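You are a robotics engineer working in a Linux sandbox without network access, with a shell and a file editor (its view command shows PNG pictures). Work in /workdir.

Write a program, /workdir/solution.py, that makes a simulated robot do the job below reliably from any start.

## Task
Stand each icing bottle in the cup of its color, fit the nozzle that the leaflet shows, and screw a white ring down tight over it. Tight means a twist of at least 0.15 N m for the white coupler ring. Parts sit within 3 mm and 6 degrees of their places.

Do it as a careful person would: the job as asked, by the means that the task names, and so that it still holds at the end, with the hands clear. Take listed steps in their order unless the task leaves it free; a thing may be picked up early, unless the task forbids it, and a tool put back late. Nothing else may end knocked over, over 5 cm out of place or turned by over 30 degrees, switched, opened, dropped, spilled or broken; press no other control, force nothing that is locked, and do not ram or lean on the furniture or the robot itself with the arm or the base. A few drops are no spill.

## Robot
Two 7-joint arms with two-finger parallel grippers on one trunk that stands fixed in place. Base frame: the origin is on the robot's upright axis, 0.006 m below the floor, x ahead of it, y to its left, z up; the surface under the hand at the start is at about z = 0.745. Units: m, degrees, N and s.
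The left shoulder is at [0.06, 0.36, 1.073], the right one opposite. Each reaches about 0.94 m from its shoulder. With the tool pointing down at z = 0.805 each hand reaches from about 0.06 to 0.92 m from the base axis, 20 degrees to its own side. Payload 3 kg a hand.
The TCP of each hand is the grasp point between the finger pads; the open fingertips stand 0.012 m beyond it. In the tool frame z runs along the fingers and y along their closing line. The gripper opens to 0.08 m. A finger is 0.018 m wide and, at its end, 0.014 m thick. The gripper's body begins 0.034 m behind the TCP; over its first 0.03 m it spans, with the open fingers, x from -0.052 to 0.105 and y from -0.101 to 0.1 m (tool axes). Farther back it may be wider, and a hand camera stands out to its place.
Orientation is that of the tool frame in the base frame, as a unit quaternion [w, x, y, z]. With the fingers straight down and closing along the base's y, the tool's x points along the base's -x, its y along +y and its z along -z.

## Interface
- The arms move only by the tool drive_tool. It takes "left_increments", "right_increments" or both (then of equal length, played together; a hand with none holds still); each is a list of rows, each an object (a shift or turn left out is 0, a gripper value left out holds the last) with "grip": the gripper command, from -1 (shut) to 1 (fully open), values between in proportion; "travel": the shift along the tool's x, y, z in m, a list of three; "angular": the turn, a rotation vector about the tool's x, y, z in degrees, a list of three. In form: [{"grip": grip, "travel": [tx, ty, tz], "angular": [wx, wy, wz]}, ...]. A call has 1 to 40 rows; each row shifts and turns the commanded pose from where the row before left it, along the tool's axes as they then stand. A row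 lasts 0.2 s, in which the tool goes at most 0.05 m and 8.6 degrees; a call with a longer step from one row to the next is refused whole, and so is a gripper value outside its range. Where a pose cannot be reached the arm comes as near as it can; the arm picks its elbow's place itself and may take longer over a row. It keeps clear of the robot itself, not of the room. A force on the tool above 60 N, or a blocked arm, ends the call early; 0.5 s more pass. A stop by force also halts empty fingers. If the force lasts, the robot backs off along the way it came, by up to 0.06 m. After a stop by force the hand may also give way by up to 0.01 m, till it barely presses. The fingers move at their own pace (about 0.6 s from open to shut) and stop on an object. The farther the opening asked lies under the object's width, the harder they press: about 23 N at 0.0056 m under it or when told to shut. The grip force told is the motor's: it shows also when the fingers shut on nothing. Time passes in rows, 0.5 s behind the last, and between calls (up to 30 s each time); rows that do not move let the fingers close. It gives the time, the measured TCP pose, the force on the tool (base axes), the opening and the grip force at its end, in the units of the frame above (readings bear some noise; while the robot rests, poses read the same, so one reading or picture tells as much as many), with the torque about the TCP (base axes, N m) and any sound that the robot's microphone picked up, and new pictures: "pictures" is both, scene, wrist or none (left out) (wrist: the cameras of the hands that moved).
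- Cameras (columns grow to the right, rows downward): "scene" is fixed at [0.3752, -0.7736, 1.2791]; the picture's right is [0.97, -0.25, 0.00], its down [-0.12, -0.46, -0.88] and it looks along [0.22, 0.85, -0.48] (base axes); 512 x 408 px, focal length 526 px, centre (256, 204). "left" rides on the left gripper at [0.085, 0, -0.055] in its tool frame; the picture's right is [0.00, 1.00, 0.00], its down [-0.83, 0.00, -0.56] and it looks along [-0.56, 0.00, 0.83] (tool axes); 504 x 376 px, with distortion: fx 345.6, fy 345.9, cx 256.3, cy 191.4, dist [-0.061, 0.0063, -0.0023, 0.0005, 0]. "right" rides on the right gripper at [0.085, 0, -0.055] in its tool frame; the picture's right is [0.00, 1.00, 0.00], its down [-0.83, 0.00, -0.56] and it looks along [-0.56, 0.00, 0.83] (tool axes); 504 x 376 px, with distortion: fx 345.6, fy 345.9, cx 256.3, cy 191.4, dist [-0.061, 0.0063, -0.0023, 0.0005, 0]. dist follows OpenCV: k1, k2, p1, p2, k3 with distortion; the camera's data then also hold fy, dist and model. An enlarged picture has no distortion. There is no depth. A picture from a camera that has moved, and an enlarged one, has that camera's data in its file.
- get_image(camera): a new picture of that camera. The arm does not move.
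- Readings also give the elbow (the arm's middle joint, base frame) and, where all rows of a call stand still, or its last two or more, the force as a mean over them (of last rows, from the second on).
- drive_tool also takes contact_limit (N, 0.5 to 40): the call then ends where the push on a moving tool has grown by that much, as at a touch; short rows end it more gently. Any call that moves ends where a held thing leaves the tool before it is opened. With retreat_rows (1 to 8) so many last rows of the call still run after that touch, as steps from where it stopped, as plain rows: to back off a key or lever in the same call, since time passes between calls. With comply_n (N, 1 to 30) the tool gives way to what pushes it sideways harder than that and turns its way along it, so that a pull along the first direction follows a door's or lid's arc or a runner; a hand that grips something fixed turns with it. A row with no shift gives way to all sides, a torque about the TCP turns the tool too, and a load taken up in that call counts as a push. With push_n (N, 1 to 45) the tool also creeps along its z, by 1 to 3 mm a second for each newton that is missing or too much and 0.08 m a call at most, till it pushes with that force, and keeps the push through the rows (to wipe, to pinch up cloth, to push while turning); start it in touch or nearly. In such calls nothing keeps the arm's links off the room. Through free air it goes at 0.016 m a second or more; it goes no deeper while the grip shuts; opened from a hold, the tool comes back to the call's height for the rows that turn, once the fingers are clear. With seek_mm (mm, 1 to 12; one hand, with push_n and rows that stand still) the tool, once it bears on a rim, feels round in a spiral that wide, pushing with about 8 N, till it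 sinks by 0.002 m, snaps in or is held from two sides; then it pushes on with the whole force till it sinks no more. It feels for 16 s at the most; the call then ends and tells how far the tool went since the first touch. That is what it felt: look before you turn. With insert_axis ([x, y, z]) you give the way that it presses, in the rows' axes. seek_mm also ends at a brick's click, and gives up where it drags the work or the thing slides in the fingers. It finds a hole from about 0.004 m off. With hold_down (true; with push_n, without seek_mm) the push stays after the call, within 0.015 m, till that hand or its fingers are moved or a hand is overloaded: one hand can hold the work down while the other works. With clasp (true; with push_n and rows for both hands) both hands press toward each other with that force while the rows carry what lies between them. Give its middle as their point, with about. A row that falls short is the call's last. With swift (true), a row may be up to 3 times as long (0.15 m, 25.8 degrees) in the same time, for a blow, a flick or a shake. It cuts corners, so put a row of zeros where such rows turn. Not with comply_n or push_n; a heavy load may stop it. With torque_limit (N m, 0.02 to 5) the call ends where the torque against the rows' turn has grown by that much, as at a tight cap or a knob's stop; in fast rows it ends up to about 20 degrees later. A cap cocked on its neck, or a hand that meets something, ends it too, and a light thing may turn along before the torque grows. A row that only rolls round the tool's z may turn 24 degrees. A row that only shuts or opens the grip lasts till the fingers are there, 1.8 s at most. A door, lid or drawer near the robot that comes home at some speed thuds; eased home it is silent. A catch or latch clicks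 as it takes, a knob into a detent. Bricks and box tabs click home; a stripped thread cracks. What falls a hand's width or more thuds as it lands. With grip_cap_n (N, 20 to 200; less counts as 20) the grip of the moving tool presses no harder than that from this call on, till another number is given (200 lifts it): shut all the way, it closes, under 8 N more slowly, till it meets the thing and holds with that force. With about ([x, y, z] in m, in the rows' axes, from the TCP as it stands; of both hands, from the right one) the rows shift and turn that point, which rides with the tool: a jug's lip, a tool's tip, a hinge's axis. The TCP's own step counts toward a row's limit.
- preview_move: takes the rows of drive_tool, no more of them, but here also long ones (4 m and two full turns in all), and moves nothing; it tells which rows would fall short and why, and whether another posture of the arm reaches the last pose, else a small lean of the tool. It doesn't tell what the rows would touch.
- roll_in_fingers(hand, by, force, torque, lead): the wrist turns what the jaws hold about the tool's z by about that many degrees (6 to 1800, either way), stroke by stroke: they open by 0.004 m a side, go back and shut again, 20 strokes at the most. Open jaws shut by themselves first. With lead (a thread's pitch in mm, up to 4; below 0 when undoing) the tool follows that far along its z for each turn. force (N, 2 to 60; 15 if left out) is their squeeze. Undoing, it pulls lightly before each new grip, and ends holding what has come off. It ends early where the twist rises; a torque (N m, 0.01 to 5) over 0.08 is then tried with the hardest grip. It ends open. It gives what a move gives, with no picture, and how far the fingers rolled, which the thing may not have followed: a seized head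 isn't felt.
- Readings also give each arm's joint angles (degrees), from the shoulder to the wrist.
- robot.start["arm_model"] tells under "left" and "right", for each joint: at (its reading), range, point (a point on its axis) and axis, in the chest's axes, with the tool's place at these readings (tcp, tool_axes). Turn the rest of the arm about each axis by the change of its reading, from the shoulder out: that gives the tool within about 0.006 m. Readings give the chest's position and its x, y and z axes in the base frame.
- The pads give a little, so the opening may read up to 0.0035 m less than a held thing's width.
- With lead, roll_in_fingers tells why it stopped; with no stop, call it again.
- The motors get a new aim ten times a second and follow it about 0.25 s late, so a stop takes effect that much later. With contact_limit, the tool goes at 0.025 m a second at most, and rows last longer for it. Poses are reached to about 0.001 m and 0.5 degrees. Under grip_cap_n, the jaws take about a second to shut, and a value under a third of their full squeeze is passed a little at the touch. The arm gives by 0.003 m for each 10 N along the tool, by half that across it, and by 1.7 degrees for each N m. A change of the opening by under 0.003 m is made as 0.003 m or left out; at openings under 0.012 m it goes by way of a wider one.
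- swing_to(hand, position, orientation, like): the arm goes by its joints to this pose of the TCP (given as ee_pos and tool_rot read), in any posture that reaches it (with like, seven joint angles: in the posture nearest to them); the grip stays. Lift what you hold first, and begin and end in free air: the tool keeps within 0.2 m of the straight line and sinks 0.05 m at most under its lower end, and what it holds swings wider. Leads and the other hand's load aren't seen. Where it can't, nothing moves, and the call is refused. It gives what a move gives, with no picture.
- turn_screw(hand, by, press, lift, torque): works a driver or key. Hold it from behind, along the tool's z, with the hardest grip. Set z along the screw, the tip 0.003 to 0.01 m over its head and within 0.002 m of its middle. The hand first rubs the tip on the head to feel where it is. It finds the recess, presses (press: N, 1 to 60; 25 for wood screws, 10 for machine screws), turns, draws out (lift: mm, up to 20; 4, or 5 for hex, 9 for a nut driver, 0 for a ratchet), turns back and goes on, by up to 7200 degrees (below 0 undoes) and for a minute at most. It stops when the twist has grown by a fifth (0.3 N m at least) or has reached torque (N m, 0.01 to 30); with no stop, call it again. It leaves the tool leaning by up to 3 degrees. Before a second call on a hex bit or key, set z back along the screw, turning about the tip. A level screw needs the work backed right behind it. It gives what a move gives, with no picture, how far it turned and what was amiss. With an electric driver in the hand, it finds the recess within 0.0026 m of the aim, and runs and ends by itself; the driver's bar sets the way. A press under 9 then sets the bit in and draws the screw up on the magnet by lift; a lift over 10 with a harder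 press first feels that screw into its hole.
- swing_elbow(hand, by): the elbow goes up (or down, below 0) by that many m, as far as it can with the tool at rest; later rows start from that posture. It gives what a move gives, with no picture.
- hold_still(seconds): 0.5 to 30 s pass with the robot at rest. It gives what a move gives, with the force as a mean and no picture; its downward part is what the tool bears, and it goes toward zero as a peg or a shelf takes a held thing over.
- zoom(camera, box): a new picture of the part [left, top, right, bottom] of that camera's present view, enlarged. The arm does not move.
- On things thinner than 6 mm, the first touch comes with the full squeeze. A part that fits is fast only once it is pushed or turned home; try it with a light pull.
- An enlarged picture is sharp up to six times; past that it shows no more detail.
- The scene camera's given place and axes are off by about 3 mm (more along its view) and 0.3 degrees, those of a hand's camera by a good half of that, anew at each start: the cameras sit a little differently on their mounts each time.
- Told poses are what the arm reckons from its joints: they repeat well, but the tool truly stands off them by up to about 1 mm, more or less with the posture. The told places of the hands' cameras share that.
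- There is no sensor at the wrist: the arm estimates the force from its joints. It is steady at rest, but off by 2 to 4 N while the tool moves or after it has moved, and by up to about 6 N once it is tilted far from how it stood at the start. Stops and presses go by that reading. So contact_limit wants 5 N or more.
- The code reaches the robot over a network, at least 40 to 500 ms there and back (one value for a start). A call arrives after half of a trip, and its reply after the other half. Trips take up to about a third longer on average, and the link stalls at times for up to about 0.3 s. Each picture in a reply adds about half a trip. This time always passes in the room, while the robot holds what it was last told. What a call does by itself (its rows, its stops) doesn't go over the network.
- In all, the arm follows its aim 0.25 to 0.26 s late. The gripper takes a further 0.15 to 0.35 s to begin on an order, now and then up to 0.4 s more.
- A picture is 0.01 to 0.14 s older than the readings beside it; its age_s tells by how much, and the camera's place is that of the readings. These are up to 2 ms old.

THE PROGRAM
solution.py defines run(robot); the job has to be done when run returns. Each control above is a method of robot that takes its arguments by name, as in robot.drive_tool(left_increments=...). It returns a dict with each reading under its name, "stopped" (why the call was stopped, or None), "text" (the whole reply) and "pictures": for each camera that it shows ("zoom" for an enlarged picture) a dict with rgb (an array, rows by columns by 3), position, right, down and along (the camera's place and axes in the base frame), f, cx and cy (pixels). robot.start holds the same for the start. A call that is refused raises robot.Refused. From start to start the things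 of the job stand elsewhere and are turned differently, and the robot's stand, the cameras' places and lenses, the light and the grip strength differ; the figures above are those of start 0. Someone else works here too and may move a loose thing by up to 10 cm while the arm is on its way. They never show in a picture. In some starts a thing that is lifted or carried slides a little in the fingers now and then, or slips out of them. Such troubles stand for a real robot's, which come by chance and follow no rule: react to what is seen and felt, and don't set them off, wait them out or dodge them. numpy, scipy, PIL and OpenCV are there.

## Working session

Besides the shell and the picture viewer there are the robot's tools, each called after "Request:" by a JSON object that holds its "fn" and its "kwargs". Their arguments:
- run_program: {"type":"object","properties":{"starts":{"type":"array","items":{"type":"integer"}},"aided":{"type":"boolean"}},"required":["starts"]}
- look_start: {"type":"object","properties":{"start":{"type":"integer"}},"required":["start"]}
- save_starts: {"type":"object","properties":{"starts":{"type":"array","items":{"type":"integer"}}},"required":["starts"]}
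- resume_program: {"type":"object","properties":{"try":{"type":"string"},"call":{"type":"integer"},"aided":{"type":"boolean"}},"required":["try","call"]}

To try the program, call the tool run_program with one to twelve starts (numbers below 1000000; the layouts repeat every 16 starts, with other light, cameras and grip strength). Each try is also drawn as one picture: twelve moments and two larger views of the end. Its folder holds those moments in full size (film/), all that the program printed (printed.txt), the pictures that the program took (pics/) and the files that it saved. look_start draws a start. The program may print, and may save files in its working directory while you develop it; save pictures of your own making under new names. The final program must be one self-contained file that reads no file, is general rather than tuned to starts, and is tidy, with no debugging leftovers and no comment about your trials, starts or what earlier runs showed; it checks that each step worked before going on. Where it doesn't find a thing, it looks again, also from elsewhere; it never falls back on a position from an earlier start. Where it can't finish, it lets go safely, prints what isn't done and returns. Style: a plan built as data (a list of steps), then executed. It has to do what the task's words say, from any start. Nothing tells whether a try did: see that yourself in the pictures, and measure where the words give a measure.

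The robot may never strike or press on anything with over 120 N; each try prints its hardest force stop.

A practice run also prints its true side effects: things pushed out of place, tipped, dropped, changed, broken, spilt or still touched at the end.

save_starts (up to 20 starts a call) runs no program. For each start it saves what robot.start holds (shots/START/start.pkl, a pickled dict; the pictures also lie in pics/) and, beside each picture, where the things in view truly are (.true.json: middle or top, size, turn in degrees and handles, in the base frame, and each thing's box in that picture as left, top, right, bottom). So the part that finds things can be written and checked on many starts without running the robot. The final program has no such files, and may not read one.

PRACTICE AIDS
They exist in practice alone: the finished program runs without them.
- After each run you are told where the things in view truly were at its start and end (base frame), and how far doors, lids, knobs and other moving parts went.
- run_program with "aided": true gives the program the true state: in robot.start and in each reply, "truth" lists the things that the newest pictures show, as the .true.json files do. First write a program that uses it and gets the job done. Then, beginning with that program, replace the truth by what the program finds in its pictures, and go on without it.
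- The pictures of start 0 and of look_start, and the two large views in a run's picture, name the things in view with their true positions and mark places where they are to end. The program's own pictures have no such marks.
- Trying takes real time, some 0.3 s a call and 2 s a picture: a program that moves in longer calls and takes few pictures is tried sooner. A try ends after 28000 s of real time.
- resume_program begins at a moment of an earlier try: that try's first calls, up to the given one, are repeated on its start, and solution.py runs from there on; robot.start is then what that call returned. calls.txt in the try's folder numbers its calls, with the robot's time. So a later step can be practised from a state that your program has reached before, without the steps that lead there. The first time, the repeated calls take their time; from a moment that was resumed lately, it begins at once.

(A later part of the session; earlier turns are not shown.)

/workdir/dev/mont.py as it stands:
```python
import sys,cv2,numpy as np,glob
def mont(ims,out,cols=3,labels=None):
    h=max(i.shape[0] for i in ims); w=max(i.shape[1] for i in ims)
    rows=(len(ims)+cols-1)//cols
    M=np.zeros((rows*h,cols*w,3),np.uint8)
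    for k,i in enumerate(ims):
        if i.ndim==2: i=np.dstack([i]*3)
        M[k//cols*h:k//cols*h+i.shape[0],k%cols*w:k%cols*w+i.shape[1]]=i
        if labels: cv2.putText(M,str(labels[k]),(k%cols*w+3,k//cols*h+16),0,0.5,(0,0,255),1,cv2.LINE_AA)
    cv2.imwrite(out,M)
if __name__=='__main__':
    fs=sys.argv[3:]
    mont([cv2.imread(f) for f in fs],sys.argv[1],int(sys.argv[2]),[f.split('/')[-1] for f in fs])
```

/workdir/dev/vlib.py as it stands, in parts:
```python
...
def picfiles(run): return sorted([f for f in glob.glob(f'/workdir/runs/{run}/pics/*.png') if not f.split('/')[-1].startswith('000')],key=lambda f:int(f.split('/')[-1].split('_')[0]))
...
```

Request:
{"fn": "run_program", "kwargs": {"starts": [215,217,218,224,225,226,227,228,229,230,233,234], "aided": true}}

```text
start 215: the program ran to its end; ended at 1277 s after 859 calls; force stops 0; side effects: none; picture: runs/048_start215/film.png
truly, at the start (base frame, m): pink icing bottle middle [0.448, 0.348, 0.781], turned -123.0 degrees; gold star nozzle middle [0.805, 0.194, 0.757], turned -135.0 degrees; yellow icing bottle middle [0.725, 0.298, 0.781], turned -6.0 degrees; silver round nozzle middle [0.77, -0.158, 0.757], turned 149.0 degrees; green icing bottle middle [0.695, 0.376, 0.781], turned -172.0 degrees; blue ribbon nozzle middle [0.707, -0.165, 0.757], turned -41.0 degrees; white coupler ring middle [0.798, 0.041, 0.743], turned -32.0 degrees; white coupler ring middle [0.586, 0.019, 0.743], turned 102.0 degrees; white coupler ring middle [0.675, -0.319, 0.743], turned -148.0 degrees
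truly, at the end (base frame, m): pink icing bottle middle [0.657, 0.194, 0.785], turned -7.0 degrees; gold star nozzle middle [0.657, 0.193, 0.844], turned -28.0 degrees; yellow icing bottle middle [0.679, 0.105, 0.785], turned 78.0 degrees; silver round nozzle middle [0.679, 0.106, 0.844], turned -118.0 degrees; green icing bottle middle [0.702, 0.017, 0.785], turned -65.0 degrees; blue ribbon nozzle middle [0.703, 0.017, 0.844], turned 22.0 degrees; white coupler ring middle [0.679, 0.105, 0.819], turned -139.0 degrees; white coupler ring middle [0.657, 0.194, 0.819], turned 39.0 degrees; white coupler ring middle [0.702, 0.017, 0.819], turned -168.0 degrees
All done.

start 217: the program ran to its end; ended at 1245 s after 889 calls; force stops 0; side effects: none; picture: runs/048_start217/film.png
truly, at the start (base frame, m): pink icing bottle middle [0.622, 0.295, 0.779], turned -134.0 degrees; gold star nozzle middle [0.412, -0.178, 0.757], turned 34.0 degrees; yellow icing bottle middle [0.754, -0.03, 0.779], turned -18.0 degrees; silver round nozzle middle [0.716, -0.379, 0.757], turned -111.0 degrees; green icing bottle middle [0.745, 0.241, 0.779], turned 107.0 degrees; blue ribbon nozzle middle [0.821, -0.269, 0.757], turned 2.0 degrees; white coupler ring middle [0.756, 0.052, 0.743], turned 150.0 degrees; white coupler ring middle [0.637, -0.162, 0.743], turned 22.0 degrees; white coupler ring middle [0.539, -0.189, 0.743], turned -87.0 degrees; nozzle peg board middle [0.722, -0.181, 0.744], turned -89.0 degrees; leaflet middle [0.932, 0.018, 0.874], turned -91.0 degrees
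truly, at the end (base frame, m): pink icing bottle middle [0.625, 0.154, 0.783], turned 151.0 degrees; gold star nozzle middle [0.626, 0.154, 0.84], turned -28.0 degrees; yellow icing bottle middle [0.626, 0.067, 0.783], turned -49.0 degrees; silver round nozzle middle [0.626, 0.067, 0.84], turned -152.0 degrees; green icing bottle middle [0.629, -0.02, 0.783], turned -8.0 degrees; blue ribbon nozzle middle [0.629, -0.02, 0.84], turned -84.0 degrees; white coupler ring middle [0.625, 0.154, 0.816], turned -31.0 degrees; white coupler ring middle [0.626, 0.067, 0.816], turned -176.0 degrees; white coupler ring middle [0.629, -0.02, 0.816], turned 54.0 degrees
All done.

start 218: the program ran to its end; ended at 1641 s after 787 calls; force stops 2, the hardest at 60 N; side effects: none; picture: runs/048_start218/film.png
truly, at the start (base frame, m): pink icing bottle middle [0.715, 0.115, 0.782], turned -22.0 degrees; gold star nozzle middle [0.685, -0.193, 0.763], turned 25.0 degrees; yellow icing bottle middle [0.527, 0.336, 0.782], turned -174.0 degrees; silver round nozzle middle [0.655, -0.107, 0.764], turned -115.0 degrees; green icing bottle middle [0.779, -0.078, 0.782], turned 86.0 degrees; blue ribbon nozzle middle [0.746, -0.449, 0.76], turned 109.0 degrees; white coupler ring middle [0.78, 0.002, 0.747], turned -1.0 degrees; white coupler ring middle [0.554, -0.177, 0.747], turned -114.0 degrees; white coupler ring middle [0.551, -0.311, 0.747], turned -53.0 degrees; nozzle peg board middle [0.779, -0.26, 0.748], turned -81.0 degrees
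truly, at the end (base frame, m): pink icing bottle middle [0.636, 0.056, 0.786], turned -51.0 degrees; gold star nozzle middle [0.636, 0.056, 0.842], turned 10.0 degrees; yellow icing bottle middle [0.651, -0.029, 0.786], turned 156.0 degrees; silver round nozzle middle [0.667, -0.119, 0.763], turned -26.0 degrees; green icing bottle middle [0.524, -0.08, 0.782], turned -39.0 degrees; blue ribbon nozzle middle [0.746, -0.449, 0.76], turned 109.0 degrees; white coupler ring middle [0.636, 0.056, 0.818], turned 14.0 degrees; white coupler ring middle [0.554, -0.177, 0.747], turned -114.0 degrees; white coupler ring middle [0.551, -0.311, 0.747], turned -53.0 degrees
Not done: clear the caddy; stand the green bottle in its cup; fit the nozzle on the yellow bottle; fit the nozzle on the green bottle; put a ring on the yellow bottle; screw the ring on the yellow bot

start 224: the program ran to its end; ended at 1280 s after 744 calls; force stops 0; side effects: none; picture: runs/048_start224/film.png
truly, at the start (base frame, m): pink icing bottle middle [0.73, 0.175, 0.786], turned -68.0 degrees; gold star nozzle middle [0.519, -0.066, 0.765], turned 117.0 degrees; yellow icing bottle middle [0.641, 0.296, 0.786], turned -24.0 degrees; silver round nozzle middle [0.619, -0.281, 0.765], turned -99.0 degrees; green icing bottle middle [0.539, 0.212, 0.786], turned -22.0 degrees; blue ribbon nozzle middle [0.562, 0.07, 0.765], turned 121.0 degrees; white coupler ring middle [0.749, 0.105, 0.753], turned 13.0 degrees; white coupler ring middle [0.66, -0.172, 0.753], turned -121.0 degrees; white coupler ring middle [0.705, -0.313, 0.753], turned -53.0 degrees; nozzle peg board middle [0.772, -0.212, 0.754], turned -84.0 degrees; leaflet middle [0.906, 0.178, 0.88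], turned -79.0 degrees
truly, at the end (base frame, m): pink icing bottle middle [0.649, 0.108, 0.79], turned 11.0 degrees; gold star nozzle middle [0.649, 0.108, 0.843], turned -138.0 degrees; yellow icing bottle middle [0.656, 0.027, 0.79], turned 36.0 degrees; silver round nozzle middle [0.655, 0.027, 0.843], turned 22.0 degrees; green icing bottle middle [0.664, -0.053, 0.79], turned -38.0 degrees; blue ribbon nozzle middle [0.664, -0.053, 0.843], turned 109.0 degrees; white coupler ring middle [0.649, 0.108, 0.82], turned -109.0 degrees; white coupler ring middle [0.656, 0.027, 0.82], turned 129.0 degrees; white coupler ring middle [0.664, -0.053, 0.82], turned 136.0 degrees
All done.

start 225: the program ran to its end; ended at 1343 s after 928 calls; force stops 0; side effects: none; picture: runs/048_start225/film.png
truly, at the start (base frame, m): pink icing bottle middle [0.619, 0.355, 0.78], turned -11.0 degrees; gold star nozzle middle [0.698, -0.332, 0.758], turned 34.0 degrees; yellow icing bottle middle [0.758, -0.088, 0.78], turned 155.0 degrees; silver round nozzle middle [0.691, -0.193, 0.758], turned -47.0 degrees; green icing bottle middle [0.549, -0.119, 0.78], turned -145.0 degrees; blue ribbon nozzle middle [0.834, -0.191, 0.758], turned 34.0 degrees; white coupler ring middle [0.653, -0.197, 0.745], turned -114.0 degrees; white coupler ring middle [0.546, -0.197, 0.745], turned 4.0 degrees; white coupler ring middle [0.632, -0.373, 0.745], turned -76.0 degrees; leaflet middle [0.894, 0.133, 0.87], turned -76.0 degrees; nozzle peg board middle [0.773, -0.248, 0.746], turned -81.0 degrees
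truly, at the end (base frame, m): pink icing bottle middle [0.633, 0.07, 0.784], turned 63.0 degrees; gold star nozzle middle [0.633, 0.07, 0.839], turned 178.0 degrees; yellow icing bottle middle [0.646, -0.015, 0.784], turned -111.0 degrees; silver round nozzle middle [0.645, -0.015, 0.839], turned 34.0 degrees; green icing bottle middle [0.658, -0.099, 0.784], turned -85.0 degrees; blue ribbon nozzle middle [0.658, -0.1, 0.839], turned 61.0 degrees; white coupler ring middle [0.633, 0.07, 0.816], turned 164.0 degrees; white coupler ring middle [0.646, -0.015, 0.816], turned -119.0 degrees; white coupler ring middle [0.658, -0.099, 0.816], turned 158.0 degrees
All done.

start 226: the program ran to its end; ended at 1060 s after 718 calls; force stops 0; side effects: none; picture: runs/048_start226/film.png
truly, at the start (base frame, m): pink icing bottle middle [0.555, 0.224, 0.781], turned -40.0 degrees; gold star nozzle middle [0.474, -0.485, 0.76], turned -142.0 degrees; yellow icing bottle middle [0.678, 0.143, 0.781], turned -5.0 degrees; silver round nozzle middle [0.739, -0.339, 0.76], turned 132.0 degrees; green icing bottle middle [0.689, 0.349, 0.781], turned -2.0 degrees; blue ribbon nozzle middle [0.671, -0.115, 0.76], turned -45.0 degrees; white coupler ring middle [0.339, -0.313, 0.747], turned 93.0 degrees; white coupler ring middle [0.451, -0.244, 0.747], turned 78.0 degrees; white coupler ring middle [0.487, -0.421, 0.747], turned -22.0 degrees; nozzle peg board middle [0.642, -0.326, 0.748], turned -92.0 degrees; leaflet middle [0.865, -0.001, 0.875], turned -104.0 degrees
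truly, at the end (base frame, m): pink icing bottle middle [0.561, 0.008, 0.785], turned 21.0 degrees; gold star nozzle middle [0.561, 0.009, 0.838], turned -8.0 degrees; yellow icing bottle middle [0.559, -0.074, 0.785], turned -107.0 degrees; silver round nozzle middle [0.559, -0.074, 0.838], turned 66.0 degrees; green icing bottle middle [0.557, -0.157, 0.785], turned -135.0 degrees; blue ribbon nozzle middle [0.558, -0.157, 0.838], turned -109.0 degrees; white coupler ring middle [0.559, -0.074, 0.816], turned 120.0 degrees; white coupler ring middle [0.561, 0.008, 0.816], turned -94.0 degrees; white coupler ring middle [0.557, -0.157, 0.816], turned 7.0 degrees
All done.

start 227: the program ran to its end; ended at 2272 s after 1381 calls; force stops 0; side effects: none; picture: runs/048_start227/film.png
truly, at the start (base frame, m): pink icing bottle middle [0.752, 0.024, 0.787], turned -171.0 degrees; gold star nozzle middle [0.521, -0.213, 0.765], turned 137.0 degrees; yellow icing bottle middle [0.501, 0.167, 0.787], turned -115.0 degrees; silver round nozzle middle [0.572, -0.443, 0.765], turned 49.0 degrees; green icing bottle middle [0.743, -0.06, 0.787], turned -56.0 degrees; blue ribbon nozzle middle [0.825, -0.473, 0.765], turned 96.0 degrees; white coupler ring middle [0.752, -0.192, 0.752], turned 143.0 degrees; white coupler ring middle [0.571, -0.544, 0.752], turned -158.0 degrees; white coupler ring middle [0.613, -0.364, 0.752], turned 70.0 degrees; nozzle peg board middle [0.697, -0.387, 0.753], turned -92.0 degrees
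truly, at the end (base frame, m): pink icing bottle middle [0.621, -0.049, 0.791], turned 158.0 degrees; gold star nozzle middle [0.621, -0.049, 0.846], turned 127.0 degrees; yellow icing bottle middle [0.618, -0.134, 0.791], turned -170.0 degrees; silver round nozzle middle [0.618, -0.134, 0.846], turned 45.0 degrees; green icing bottle middle [0.616, -0.216, 0.794], turned -14.0 degrees; blue ribbon nozzle middle [0.622, -0.211, 0.848], turned -106.0 degrees; white coupler ring middle [0.621, -0.049, 0.823], turned -57.0 degrees; white coupler ring middle [0.62, -0.213, 0.836], turned 166.0 degrees; white coupler ring middle [0.618, -0.134, 0.823], turned -138.0 degrees; leaflet middle [0.912, -0.139, 0.88], turned -94.0 degrees; nozzle peg board middle [0.697, -0.387, 0.753], turned -92.0 degrees
CRASH ol(**increments, **options))
                        ~~~~~~~~~~~~~~~~~~~~~^^^^^^^^^^^^^^^^^^^^^^^^^
  File "solution.py", line 1896, in f
    if _S['pics'] > 330: raise RuntimeError('too many pictures')
                         ^^^^^^^^^^^^^^^^^^^^^^^^^^^^^^^^^^^^^^^
RuntimeError: too many pictures

start 228: the program ran to its end; ended at 1094 s after 725 calls; force stops 0; side effects: none; picture: runs/048_start228/film.png
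truly, at the start (base frame, m): pink icing bottle middle [0.656, 0.157, 0.789], turned -40.0 degrees; gold star nozzle middle [0.729, -0.074, 0.768], turned 118.0 degrees; yellow icing bottle middle [0.714, -0.189, 0.789], turned -37.0 degrees; silver round nozzle middle [0.548, -0.401, 0.768], turned -179.0 degrees; green icing bottle middle [0.553, 0.052, 0.789], turned 53.0 degrees; blue ribbon nozzle middle [0.407, -0.183, 0.768], turned -155.0 degrees; white coupler ring middle [0.823, -0.406, 0.755], turned -27.0 degrees; white coupler ring middle [0.463, -0.488, 0.755], turned 91.0 degrees; white coupler ring middle [0.487, -0.385, 0.755], turned -145.0 degrees; nozzle peg board middle [0.69, -0.351, 0.756], turned -93.0 degrees; leaflet middle [0.917, -0.099, 0.882], turned -87.0 degrees
truly, at the end (base frame, m): pink icing bottle middle [0.614, -0.014, 0.793], turned -83.0 degrees; gold star nozzle middle [0.614, -0.014, 0.847], turned 97.0 degrees; yellow icing bottle middle [0.611, -0.098, 0.793], turned -121.0 degrees; silver round nozzle middle [0.611, -0.097, 0.847], turned 144.0 degrees; green icing bottle middle [0.607, -0.18, 0.793], turned -18.0 degrees; blue ribbon nozzle middle [0.607, -0.179, 0.847], turned 129.0 degrees; white coupler ring middle [0.611, -0.098, 0.824], turned -9.0 degrees; white coupler ring middle [0.607, -0.18, 0.824], turned 124.0 degrees; white coupler ring middle [0.614, -0.014, 0.824], turned -85.0 degrees
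All done.

start 229: the program ran to its end; ended at 1182 s after 843 calls; force stops 0; side effects: none; picture: runs/048_start229/film.png
truly, at the start (base frame, m): pink icing bottle middle [0.413, 0.174, 0.78], turned -124.0 degrees; gold star nozzle middle [0.653, 0.061, 0.758], turned 85.0 degrees; yellow icing bottle middle [0.468, 0.429, 0.78], turned 96.0 degrees; silver round nozzle middle [0.407, -0.014, 0.758], turned -60.0 degrees; green icing bottle middle [0.565, 0.399, 0.78], turned -142.0 degrees; blue ribbon nozzle middle [0.662, -0.082, 0.768], turned 52.0 degrees; white coupler ring middle [0.51, -0.221, 0.745], turned 23.0 degrees; white coupler ring middle [0.512, -0.311, 0.745], turned 157.0 degrees; white coupler ring middle [0.616, -0.378, 0.745], turned 12.0 degrees; nozzle peg board middle [0.684, -0.109, 0.746], turned -85.0 degrees; leaflet middle [0.884, 0.089, 0.873], turned -87.0 degrees
truly, at the end (base frame, m): pink icing bottle middle [0.566, 0.151, 0.784], turned -84.0 degrees; gold star nozzle middle [0.566, 0.151, 0.84], turned -83.0 degrees; yellow icing bottle middle [0.571, 0.066, 0.784], turned 87.0 degrees; silver round nozzle middle [0.57, 0.065, 0.84], turned 7.0 degrees; green icing bottle middle [0.574, -0.021, 0.784], turned -117.0 degrees; blue ribbon nozzle middle [0.573, -0.021, 0.84], turned 134.0 degrees; white coupler ring middle [0.566, 0.151, 0.816], turned 118.0 degrees; white coupler ring middle [0.571, 0.066, 0.816], turned -141.0 degrees; white coupler ring middle [0.574, -0.021, 0.816], turned 128.0 degrees
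All done.

start 230: the program ran to its end; ended at 2360 s after 1377 calls; force stops 4, the hardest at 64 N; side effects: none; picture: runs/048_start230/film.png
truly, at the start (base frame, m): pink icing bottle middle [0.614, 0.333, 0.787], turned -142.0 degrees; gold star nozzle middle [0.663, -0.205, 0.763], turned 18.0 degrees; yellow icing bottle middle [0.711, 0.266, 0.787], turned -151.0 degrees; silver round nozzle middle [0.738, 0.151, 0.763], turned -144.0 degrees; green icing bottle middle [0.513, 0.22, 0.787], turned 118.0 degrees; blue ribbon nozzle middle [0.854, -0.08, 0.763], turned 83.0 degrees; white coupler ring middle [0.555, -0.033, 0.749], turned 122.0 degrees; white coupler ring middle [0.816, 0.036, 0.749], turned -109.0 degrees; white coupler ring middle [0.602, -0.272, 0.749], turned -119.0 degrees; nozzle peg board middle [0.809, -0.126, 0.75], turned -76.0 degrees
truly, at the end (base frame, m): pink icing bottle middle [0.637, 0.182, 0.791], turned -175.0 degrees; gold star nozzle middle [0.636, 0.182, 0.85], turned -88.0 degrees; yellow icing bottle middle [0.659, 0.093, 0.791], turned 142.0 degrees; silver round nozzle middle [0.66, 0.092, 0.85], turned 173.0 degrees; green icing bottle middle [0.516, -0.09, 0.787], turned -165.0 degrees; blue ribbon nozzle middle [0.516, -0.091, 0.845], turned -71.0 degrees; white coupler ring middle [0.637, 0.182, 0.825], turned -126.0 degrees; white coupler ring middle [0.659, 0.093, 0.825], turned -98.0 degrees; white coupler ring middle [0.516, -0.09, 0.829], turned -12.0 degrees
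Not done: stand the green bottle in its cup; fit the nozzle on the green bottle; put a ring on the green bottle; screw the ring on the green bottle tight

start 233: the program ran to its end; ended at 1279 s after 770 calls; force stops 0; side effects: none; picture: runs/048_start233/film.png
truly, at the start (base frame, m): pink icing bottle middle [0.622, 0.295, 0.779], turned -134.0 degrees; gold star nozzle middle [0.412, -0.178, 0.757], turned 34.0 degrees; yellow icing bottle middle [0.754, -0.03, 0.779], turned -18.0 degrees; silver round nozzle middle [0.716, -0.379, 0.757], turned -111.0 degrees; green icing bottle middle [0.745, 0.241, 0.779], turned 107.0 degrees; blue ribbon nozzle middle [0.821, -0.269, 0.757], turned 2.0 degrees; white coupler ring middle [0.756, 0.052, 0.743], turned 150.0 degrees; white coupler ring middle [0.637, -0.162, 0.743], turned 22.0 degrees; white coupler ring middle [0.539, -0.189, 0.743], turned -87.0 degrees; nozzle peg board middle [0.722, -0.181, 0.744], turned -89.0 degrees; leaflet middle [0.932, 0.018, 0.874], turned -91.0 degrees
truly, at the end (base frame, m): pink icing bottle middle [0.624, 0.153, 0.783], turned -26.0 degrees; gold star nozzle middle [0.624, 0.153, 0.84], turned 174.0 degrees; yellow icing bottle middle [0.627, 0.068, 0.783], turned -137.0 degrees; silver round nozzle middle [0.627, 0.067, 0.84], turned 120.0 degrees; green icing bottle middle [0.628, -0.021, 0.783], turned -45.0 degrees; blue ribbon nozzle middle [0.627, -0.021, 0.84], turned -124.0 degrees; white coupler ring middle [0.624, 0.153, 0.816], turned 154.0 degrees; white coupler ring middle [0.627, 0.068, 0.816], turned 99.0 degrees; white coupler ring middle [0.628, -0.021, 0.816], turned 14.0 degrees
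All done.

start 234: the program ran to its end; ended at 1130 s after 824 calls; force stops 0; side effects: none; picture: runs/048_start234/film.png
truly, at the start (base frame, m): pink icing bottle middle [0.715, 0.115, 0.782], turned -22.0 degrees; gold star nozzle middle [0.698, -0.204, 0.75], turned 45.0 degrees; yellow icing bottle middle [0.527, 0.336, 0.782], turned -174.0 degrees; silver round nozzle middle [0.655, -0.107, 0.764], turned -115.0 degrees; green icing bottle middle [0.779, -0.078, 0.782], turned 86.0 degrees; blue ribbon nozzle middle [0.746, -0.449, 0.76], turned 109.0 degrees; white coupler ring middle [0.78, 0.002, 0.747], turned -1.0 degrees; white coupler ring middle [0.554, -0.177, 0.747], turned -114.0 degrees; white coupler ring middle [0.551, -0.311, 0.747], turned -53.0 degrees; nozzle peg board middle [0.779, -0.26, 0.748], turned -81.0 degrees
truly, at the end (base frame, m): pink icing bottle middle [0.637, 0.055, 0.786], turned -111.0 degrees; gold star nozzle middle [0.637, 0.056, 0.842], turned 120.0 degrees; yellow icing bottle middle [0.65, -0.029, 0.786], turned 111.0 degrees; silver round nozzle middle [0.649, -0.029, 0.842], turned 169.0 degrees; green icing bottle middle [0.665, -0.113, 0.786], turned 108.0 degrees; blue ribbon nozzle middle [0.665, -0.113, 0.842], turned 137.0 degrees; white coupler ring middle [0.637, 0.055, 0.818], turned -45.0 degrees; white coupler ring middle [0.65, -0.029, 0.818], turned -114.0 degrees; white coupler ring middle [0.665, -0.113, 0.818], turned 47.0 degrees
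All done.
```

```bash
cd /workdir; L=runs/048_start218/log.txt; grep -v "    drive\|    hold\|    swing\|    pic\|  turn z\|  has\|LEADS" $L | grep -v "seen.*\(cup\|bottle\|ring\|gold\|blue\)" | sed 's/  */ /g' | cut -c1-150 | head -44; n=$(grep -n "PICK silver" $L | head -1 | cut -d: -f1); sed -n "$n,$((n+22))p" $L | sed 's/  */ /g; s/ j \[.*\] ey [-0-9.]*//' | cut -c1-210
```

```text
 2 0.0 0 == survey
 37 67.6 13 LOST 16 silver nozzle [741.4 91.4 759. ] t15 m0.42 err[ 86.4 198.4 -5. ]/0
 44 82.7 13 seen 18 silver nozzle [ 655.9 -107.2 764.1] t0 m0.58 err[ 0.9 -0.2 0.1]/0 d [-1.2 0.8 0.7]
 44 82.7 13 table 0.7388 scale 0.999 [array([ 0.8, -0.6, 1.4]), array([ 0.9, -1.1, -2.1])]
 44 82.7 13 == read_leaflet
 46 85.3 13 leaflet {'pink': 'gold', 'yellow': 'silver', 'green': 'blue'}
 46 85.3 13 == take_stock
 50 93.2 14 seen 21 silver nozzle [ 655.7 -107. 764.5] t0 m0.57 err[ 0.7 -0. 0.5]/0 d [-0.2 0.1 0.4]
 54 101.1 14 seen 23 silver nozzle [ 656.2 -107.7 763.8] t0 m0.49 err[ 1.2 -0.7 -0.2]/0 d [ 0.5 -0.6 -0.6]
 58 108.4 14 seen 25 silver nozzle [ 656.2 -107.4 764.1] t0 m0.60 err[ 1.2 -0.4 0.1]/0 d [0. 0.2 0.3]
 58 108.4 24 walled ['silver nozzle']
 58 108.4 24 == clear_caddy
 62 125.0 24 seen 27 silver nozzle [ 656.4 -107.6 764.3] t0 m0.60 err[ 1.4 -0.6 0.3]/0 d [ 0.2 -0.2 0.2]
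 62 125.0 31 PICK silver nozzle right cost 7.25 pitch 0 lean 0 twist 68 open 45 at [ 656.4 -107.6 780. ] tilt 0
 71 146.4 31 inhand0 silver nozzle m0.40 d [0. 1.6] size 1.062 true off [0.1 0.6 0.3] tilt 0
 71 146.4 31 PUT right cost 3.01 pitch 0 lean 0 twist 73 open 43 at [ 537.1 -104. 778.3] tilt 0
 72 148.3 31 SETBACK stopped in row 1 (right hand): the held thing left the tool; the commanded pose is now the measured one
 72 148.3 31 SAY clear the caddy: stopped in row 1 (right hand): the held thing left the tool; the commanded pose is now the measured one
 72 148.3 31 == recover
 74 152.8 31 SETBACK the silver nozzle slipped out of the fingers
 74 152.8 31 SAY empty the hand: the silver nozzle slipped out of the fingers
 74 152.8 31 == fit bottle pink
 81 167.1 34 PICK pink bottle left cost 0.04 pitch 0 lean 0 twist 114 open 76 at [714.9 114.9 794.4] tilt 0
 91 184.8 34 inhand0 pink bottle m0.89 d [ 0.3 -1.2] size 0.992 true off [-0.1 0.3 0.5] tilt 0
 91 184.8 34 PUT left cost 0.02 pitch 0 lean 0 twist 107 open 76 at [636.3 55.7 798. ] tilt 0
 94 188.1 34 inhand1 pink bottle m0.89 d [ 0. -0.2] size 0.996 true off [-0.1 0.5 0.3] tilt 0
 100 199.0 34 lower 0.1 aim [-0.3 0.6] end [ 0.1 -0.5 0.1]
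 107 209.6 37 == fit bottle yellow
 111 220.6 39 LOST 38 yellow bottle [529.1 334.8 781.9] t0 m0.78 err[ -4.9 -56.2 -0.1]/0
 111 220.6 39 NEW 38 yellow bottle [534.4 390.7 781.9] t0 m0.85 err[ 0.4 -0.3 -0.1]/0
 111 220.6 39 == fit bottle yellow
 115 229.3 41 PICK yellow bottle left cost 0.02 pitch 0 lean 0 twist -41 open 76 at [534.4 391. 794.1] tilt 0
 128 249.9 41 inhand0 yellow bottle m0.90 d [-0. -1.] size 0.993 true off [0.5 0.6 0.4] tilt 0
 128 249.9 41 PUT left cost 0.02 pitch 0 lean 0 twist -48 open 76 at [650. -29. 797.4] tilt 0
 132 259.1 41 inhand1 yellow bottle m0.88 d [ 0.1 -0.1] size 0.999 true off [-0.1 0.3 0.8] tilt 0
 138 269.9 41 lower -0.1 aim [-0.2 0.1] end [ 0.4 0.1 -0.1]
 145 280.3 42 NEW 45 silver nozzle [ 654.8 -113. 764.9] t0 m0.52 err[-0.2 -0. 0.9]/0
 145 280.3 42 == clear_caddy
 151 296.8 42 seen 47 silver nozzle [ 655.4 -113.2 763.9] t2 m0.53 err[ 0.4 -0.2 -0.1]/0 d [-0.1 -0. -1. ]
 151 296.8 52 PICK silver nozzle right cost 7.55 pitch 0 lean 2 twist -70 open 42 at [ 656.1 -113.3 783.6] tilt 2
 161 323.9 52 inhand0 silver nozzle m0.62 d [ 0. -1.] size 1.002 true off [-0.6 0.1 -0.3] tilt 1
 161 323.9 53 PUT right cost 3.02 pitch 0 lean 0 twist -77 open 41 at [ 536.2 -104.1 781.4] tilt 0
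 162 326.1 53 SETBACK stopped in row 1 (right hand): the held thing left the tool; the commanded pose is now the measured one
 162 326.1 53 SAY clear the caddy: stopped in row 1 (right hand): the held thing left the tool; the commanded pose is now the measured one
 62 125.0 31 PICK silver nozzle right cost 7.25 pitch 0 lean 0 twist 68 open 45 at [ 656.4 -107.6 780. ] tilt 0
 63 133.8 31 drive r 1 [0.6562, -0.1076, 0.8575] F [-1.6, -0.7, -0.1] Tz -0.11 w 0.08 g 0.1 
 64 134.9 31 drive r 1 [0.6567, -0.1072, 0.8356] F [-1.8, -0.4, 1.0] Tz -0.03 w 0.08 g 0.1 
 65 137.2 31 drive r 1 [0.6567, -0.1074, 0.8353] F [-0.4, -1.8, -0.4] Tz -0.03 w 0.045 g 0.0 
 66 138.8 31 hold_ r 0 [0.6567, -0.1074, 0.8353] F [-0.5, -2.0, -0.4] Tz -0.03 w 0.045 g 0.1 
 67 138.8 31 pic 28
 68 142.7 31 drive r 12 cl [0.6571, -0.1075, 0.7808] F [-1.5, -0.1, 0.2] Tz -0.07 w 0.045 g 0.0 
 69 144.3 31 hold_ r 0 [0.6569, -0.1074, 0.7807] F [-1.7, -0.5, 0.2] Tz -0.08 w 0.045 g 0.0 
 70 146.4 31 drive r 1 [0.6575, -0.1077, 0.7827] F [-1.7, -1.4, 4.2] Tz -0.07 w 0.0157 g 16.5 
 71 146.4 31 pic 29
 71 146.4 31 inhand0 silver nozzle m0.40 d [0. 1.6] size 1.062 true off [0.1 0.6 0.3] tilt 0
 71 146.4 31 PUT right cost 3.01 pitch 0 lean 0 twist 73 open 43 at [ 537.1 -104. 778.3] tilt 0
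 72 148.3 31 drive r 1 [0.6562, -0.1078, 0.8241] F [-1.9, 0.0, -0.1] Tz -0.13 w 0.0098 g 0.1 !! stopped in row 1 (right hand): the held thing left the tool; the commanded pose is now the measured one
 72 148.3 31 SETBACK stopped in row 1 (right hand): the held thing left the tool; the commanded pose is now the measured one
 72 148.3 31 SAY clear the caddy: stopped in row 1 (right hand): the held thing left the tool; the commanded pose is now the measured one
 72 148.3 31 == recover
 73 151.3 31 hold_ r 0 [0.6561, -0.1075, 0.8241] F [-2.4, -0.7, -0.6] Tz -0.07 w 0.0 g 19.8 
 74 152.8 31 drive r 1 [0.6561, -0.1076, 0.8241] F [-2.2, -0.6, -0.5] Tz -0.06 w 0.02 g 0.1 
 74 152.8 31 SETBACK the silver nozzle slipped out of the fingers
 74 152.8 31 SAY empty the hand: the silver nozzle slipped out of the fingers
 74 152.8 31 == fit bottle pink
 75 153.9 31 drive r 1 [0.6561, -0.1077, 0.8587] F [-1.2, -0.7, -1.2] Tz 0.02 w 0.02 g 0.0 
 76 156.2 31 drive r 5 [0.5763, -0.1412, 1.0738] F [-1.4, -1.5, -0.9] Tz -0.05 w 0.02 g 0.1 
```

```bash
cd /workdir; for L in runs/048_start218/log.txt runs/048_start234/log.txt runs/034_start170/log.txt runs/031_start106/log.txt runs/03*_start138/log.txt runs/032_start154/log.txt; do [ -f $L ] || continue; echo "## $L $(grep TWIST $L | awk '{print $NF}' | tr '\n' ' ')"; awk '/PICK silver/{print; f=1; c=0; next} f&&/ drive /&&/ g 1[0-9]\.| g 2[0-9]\.|stopped/{print; c++; if(c>=2) f=0}' $L | sed 's/  */ /g; s/ j \[.*\] ey [-0-9.]*//; s/stops so far[^|]*|//' | cut -c1-170 | head -21; done
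```

```text
## runs/048_start218/log.txt 0.24 
 62 125.0 31 PICK silver nozzle right cost 7.25 pitch 0 lean 0 twist 68 open 45 at [ 656.4 -107.6 780. ] tilt 0
 70 146.4 31 drive r 1 [0.6575, -0.1077, 0.7827] F [-1.7, -1.4, 4.2] Tz -0.07 w 0.0157 g 16.5 
 72 148.3 31 drive r 1 [0.6562, -0.1078, 0.8241] F [-1.9, 0.0, -0.1] Tz -0.13 w 0.0098 g 0.1 !! stopped in row 1 (right hand): the held thing left the tool; the commanded
 151 296.8 52 PICK silver nozzle right cost 7.55 pitch 0 lean 2 twist -70 open 42 at [ 656.1 -113.3 783.6] tilt 2
 160 323.9 52 drive r 1 [0.6562, -0.1137, 0.7854] F [-2.8, -1.6, 4.5] Tz -0.1 w 0.0142 g 16.9 
 162 326.1 53 drive r 1 [0.6568, -0.1131, 0.8291] F [-0.7, -1.1, 0.6] Tz 0.06 w 0.0 g 3.6 !! stopped in row 1 (right hand): the held thing left the tool; the commanded po
 476 991.2 101 PICK silver nozzle None
 476 991.2 105 PICK silver nozzle None
 476 991.2 109 PICK silver nozzle None
 476 991.2 113 PICK silver nozzle None
 482 1017.3 117 PICK silver nozzle None
 482 1017.3 121 PICK silver nozzle None
 482 1017.3 125 PICK silver nozzle None
 482 1017.3 129 PICK silver nozzle None
 497 1063.9 131 drive r 1 [0.7775, 0.002, 0.7565] F [-1.6, -0.5, 0.2] Tz 0.16 w 0.0406 g 16.7 !! stops so far: 2, the hardest at 60 N
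 499 1066.4 131 drive r 3 [0.7783, 0.0022, 0.8986] F [-0.3, -0.8, -0.9] Tz 0.06 w 0.0406 g 16.7 !! stops so far: 2, the hardest at 60 N
 759 1494.1 138 PICK silver nozzle None
 759 1494.1 141 PICK silver nozzle None
 759 1494.1 145 PICK silver nozzle None
 759 1494.1 149 PICK silver nozzle None
 764 1519.0 153 PICK silver nozzle None
## runs/048_start234/log.txt 0.24 0.24 0.25 
 84 133.6 31 PICK silver nozzle right cost 7.34 pitch 0 lean 0 twist -67 open 45 at [ 655.5 -107.6 779.1] tilt 0
 92 151.3 31 drive r 1 [0.6557, -0.1067, 0.7792] F [-0.5, 0.0, 0.7] Tz 0.09 w 0.0175 g 18.6 
 94 152.3 32 drive r 1 [0.655, -0.1074, 0.8229] F [-2.0, -0.9, -1.5] Tz -0.04 w 0.0175 g 17.9 
 244 346.8 36 PICK silver nozzle right cost 1.20 pitch 0 lean 0 twist 44 open 52 at [ 527.2 -103.6 753.7] tilt 0
 255 360.4 36 drive r 1 [0.5276, -0.1036, 0.753] F [1.2, -0.1, 0.7] Tz -0.04 w 0.0255 g 18.4 
 257 361.9 36 drive r 3 [0.5266, -0.104, 0.8529] F [-0.3, -0.9, -0.7] Tz -0.06 w 0.0255 g 18.3 
## runs/034_start170/log.txt 0.43 0.41 0.45 
 97 162.3 34 PICK silver nozzle right cost 7.65 pitch 0 lean 0 twist 98 open 47 at [ 655.4 -107. 776. ] tilt 0
 119 197.6 34 drive r 5 cl [0.5115, -0.02, 0.7727] F [0.7, 0.7, 1.5] Tz 0.17 w 0.0189 !! stopped in row 4 (right hand): the force on the tool changed by as much as was as
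 153 246.4 35 drive l 11 cl [0.6359, 0.0558, 0.7983] F [0.1, 0.5, -0.4] Tz 0.08 w 0.0481 !! stopped in row 11 (left hand): the force on the tool changed by as much as was
 275 423.7 40 PICK silver nozzle left cost 1.18 pitch 0 lean 0 twist -55 open 52 at [511.2 -19.9 754.1] tilt 0
 294 448.0 40 drive l 8 cl [0.6497, -0.0281, 0.8361] F [0.2, 0.8, -0.2] Tz 0.09 w 0.0252 !! stopped in row 8 (left hand): the force on the tool changed by as much as was 
 328 500.3 41 drive r 8 cl [0.6632, -0.1124, 0.8359] F [0.5, 0.8, 1.9] Tz -0.05 w 0.025 !! stopped in row 8 (right hand): the force on the tool changed by as much as was 
## runs/031_start106/log.txt 0.30 0.39 0.25 
 88 151.2 30 PICK silver nozzle None
 88 151.2 37 PICK silver nozzle None
 88 151.2 43 PICK silver nozzle None
 88 151.2 50 PICK silver nozzle None
 93 184.5 57 PICK silver nozzle right cost 8.89 pitch 24 lean 24 twist 25 open 37 at [ 657.9 -106.1 778.4] tilt 0
 114 222.5 57 drive r 5 cl [0.5558, -0.0965, 0.7763] F [-0.5, 0.7, 1.4] Tz 0.24 w 0.0171 !! stopped in row 5 (right hand): the force on the tool changed by as much as was
 142 269.1 58 drive l 1 [0.7154, 0.1146, 0.8419] F [1.7, -0.4, -1.5] Tz -0.09 w 0.0454 !! stopped in row 1 (left hand): the held thing left the tool; the commanded pose i
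 303 532.4 64 PICK silver nozzle right cost 1.19 pitch 0 lean 0 twist 43 open 52 at [ 552.9 -100.5 753.5] tilt 0
 322 558.5 65 drive r 8 cl [0.6512, -0.0289, 0.8347] F [-0.2, 0.4, 1.7] Tz 0.01 w 0.0255 !!  stopped in row 8 (right hand): the force on the tool changed by as much as wa
 354 604.8 66 drive r 8 cl [0.6665, -0.1125, 0.8367] F [-0.6, 0.8, 2.4] Tz 0.04 w 0.0249 !!  stopped in row 7 (right hand): the force on the tool changed by as much as wa
## runs/032_start154/log.txt 0.37 0.32 0.46 
 51 88.7 29 PICK silver nozzle right cost 7.08 pitch 0 lean 0 twist 38 open 47 at [ 656.4 -107.6 776.2] tilt 0
 57 105.8 29 drive r 12 cl [0.6563, -0.1074, 0.7775] F [1.0, -1.2, 1.9] Tz 0.16 w 0.0471 !! stopped in row 12 (right hand): the force on the tool changed by as much as wa
 72 127.7 29 drive r 5 cl [0.5411, -0.1035, 0.7729] F [0.9, -2.4, -0.6] Tz 0.16 w 0.019 !! stopped in row 3 (right hand): the force on the tool changed by as much as was 
 243 399.5 37 PICK silver nozzle right cost 1.19 pitch 0 lean 0 twist 43 open 52 at [ 541.4 -103.4 754.5] tilt 0
 259 423.2 38 drive r 8 cl [0.6522, -0.0274, 0.8359] F [-0.8, -1.9, 0.1] Tz 0.1 w 0.0256 !! stopped in row 8 (right hand): the force on the tool changed by as much as was
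 291 470.9 39 drive r 8 cl [0.6633, -0.1136, 0.8382] F [1.4, -2.4, 0.9] Tz 0.22 w 0.0253 !! stopped in row 7 (right hand): the force on the tool changed by as much as was
```

```bash
cd /workdir/dev; python - <<'E'
from vlib import *
ims=[]
for run,n,box in (('043_start218',28,(200,110,320,250)),('048_start218',28,(196,150,316,290)),('048_start218',29,(176,190,336,376))):
    im=cv2.imread(picfiles(run)[n-1])[box[1]:box[3],box[0]:box[2]]; im=np.uint8(255*(im/255)**0.6); ims.append(cv2.resize(im,(480,560),interpolation=cv2.INTER_CUBIC))
cv2.imwrite('v.png',np.hstack(ims))
E
```

```text
(no output)
```

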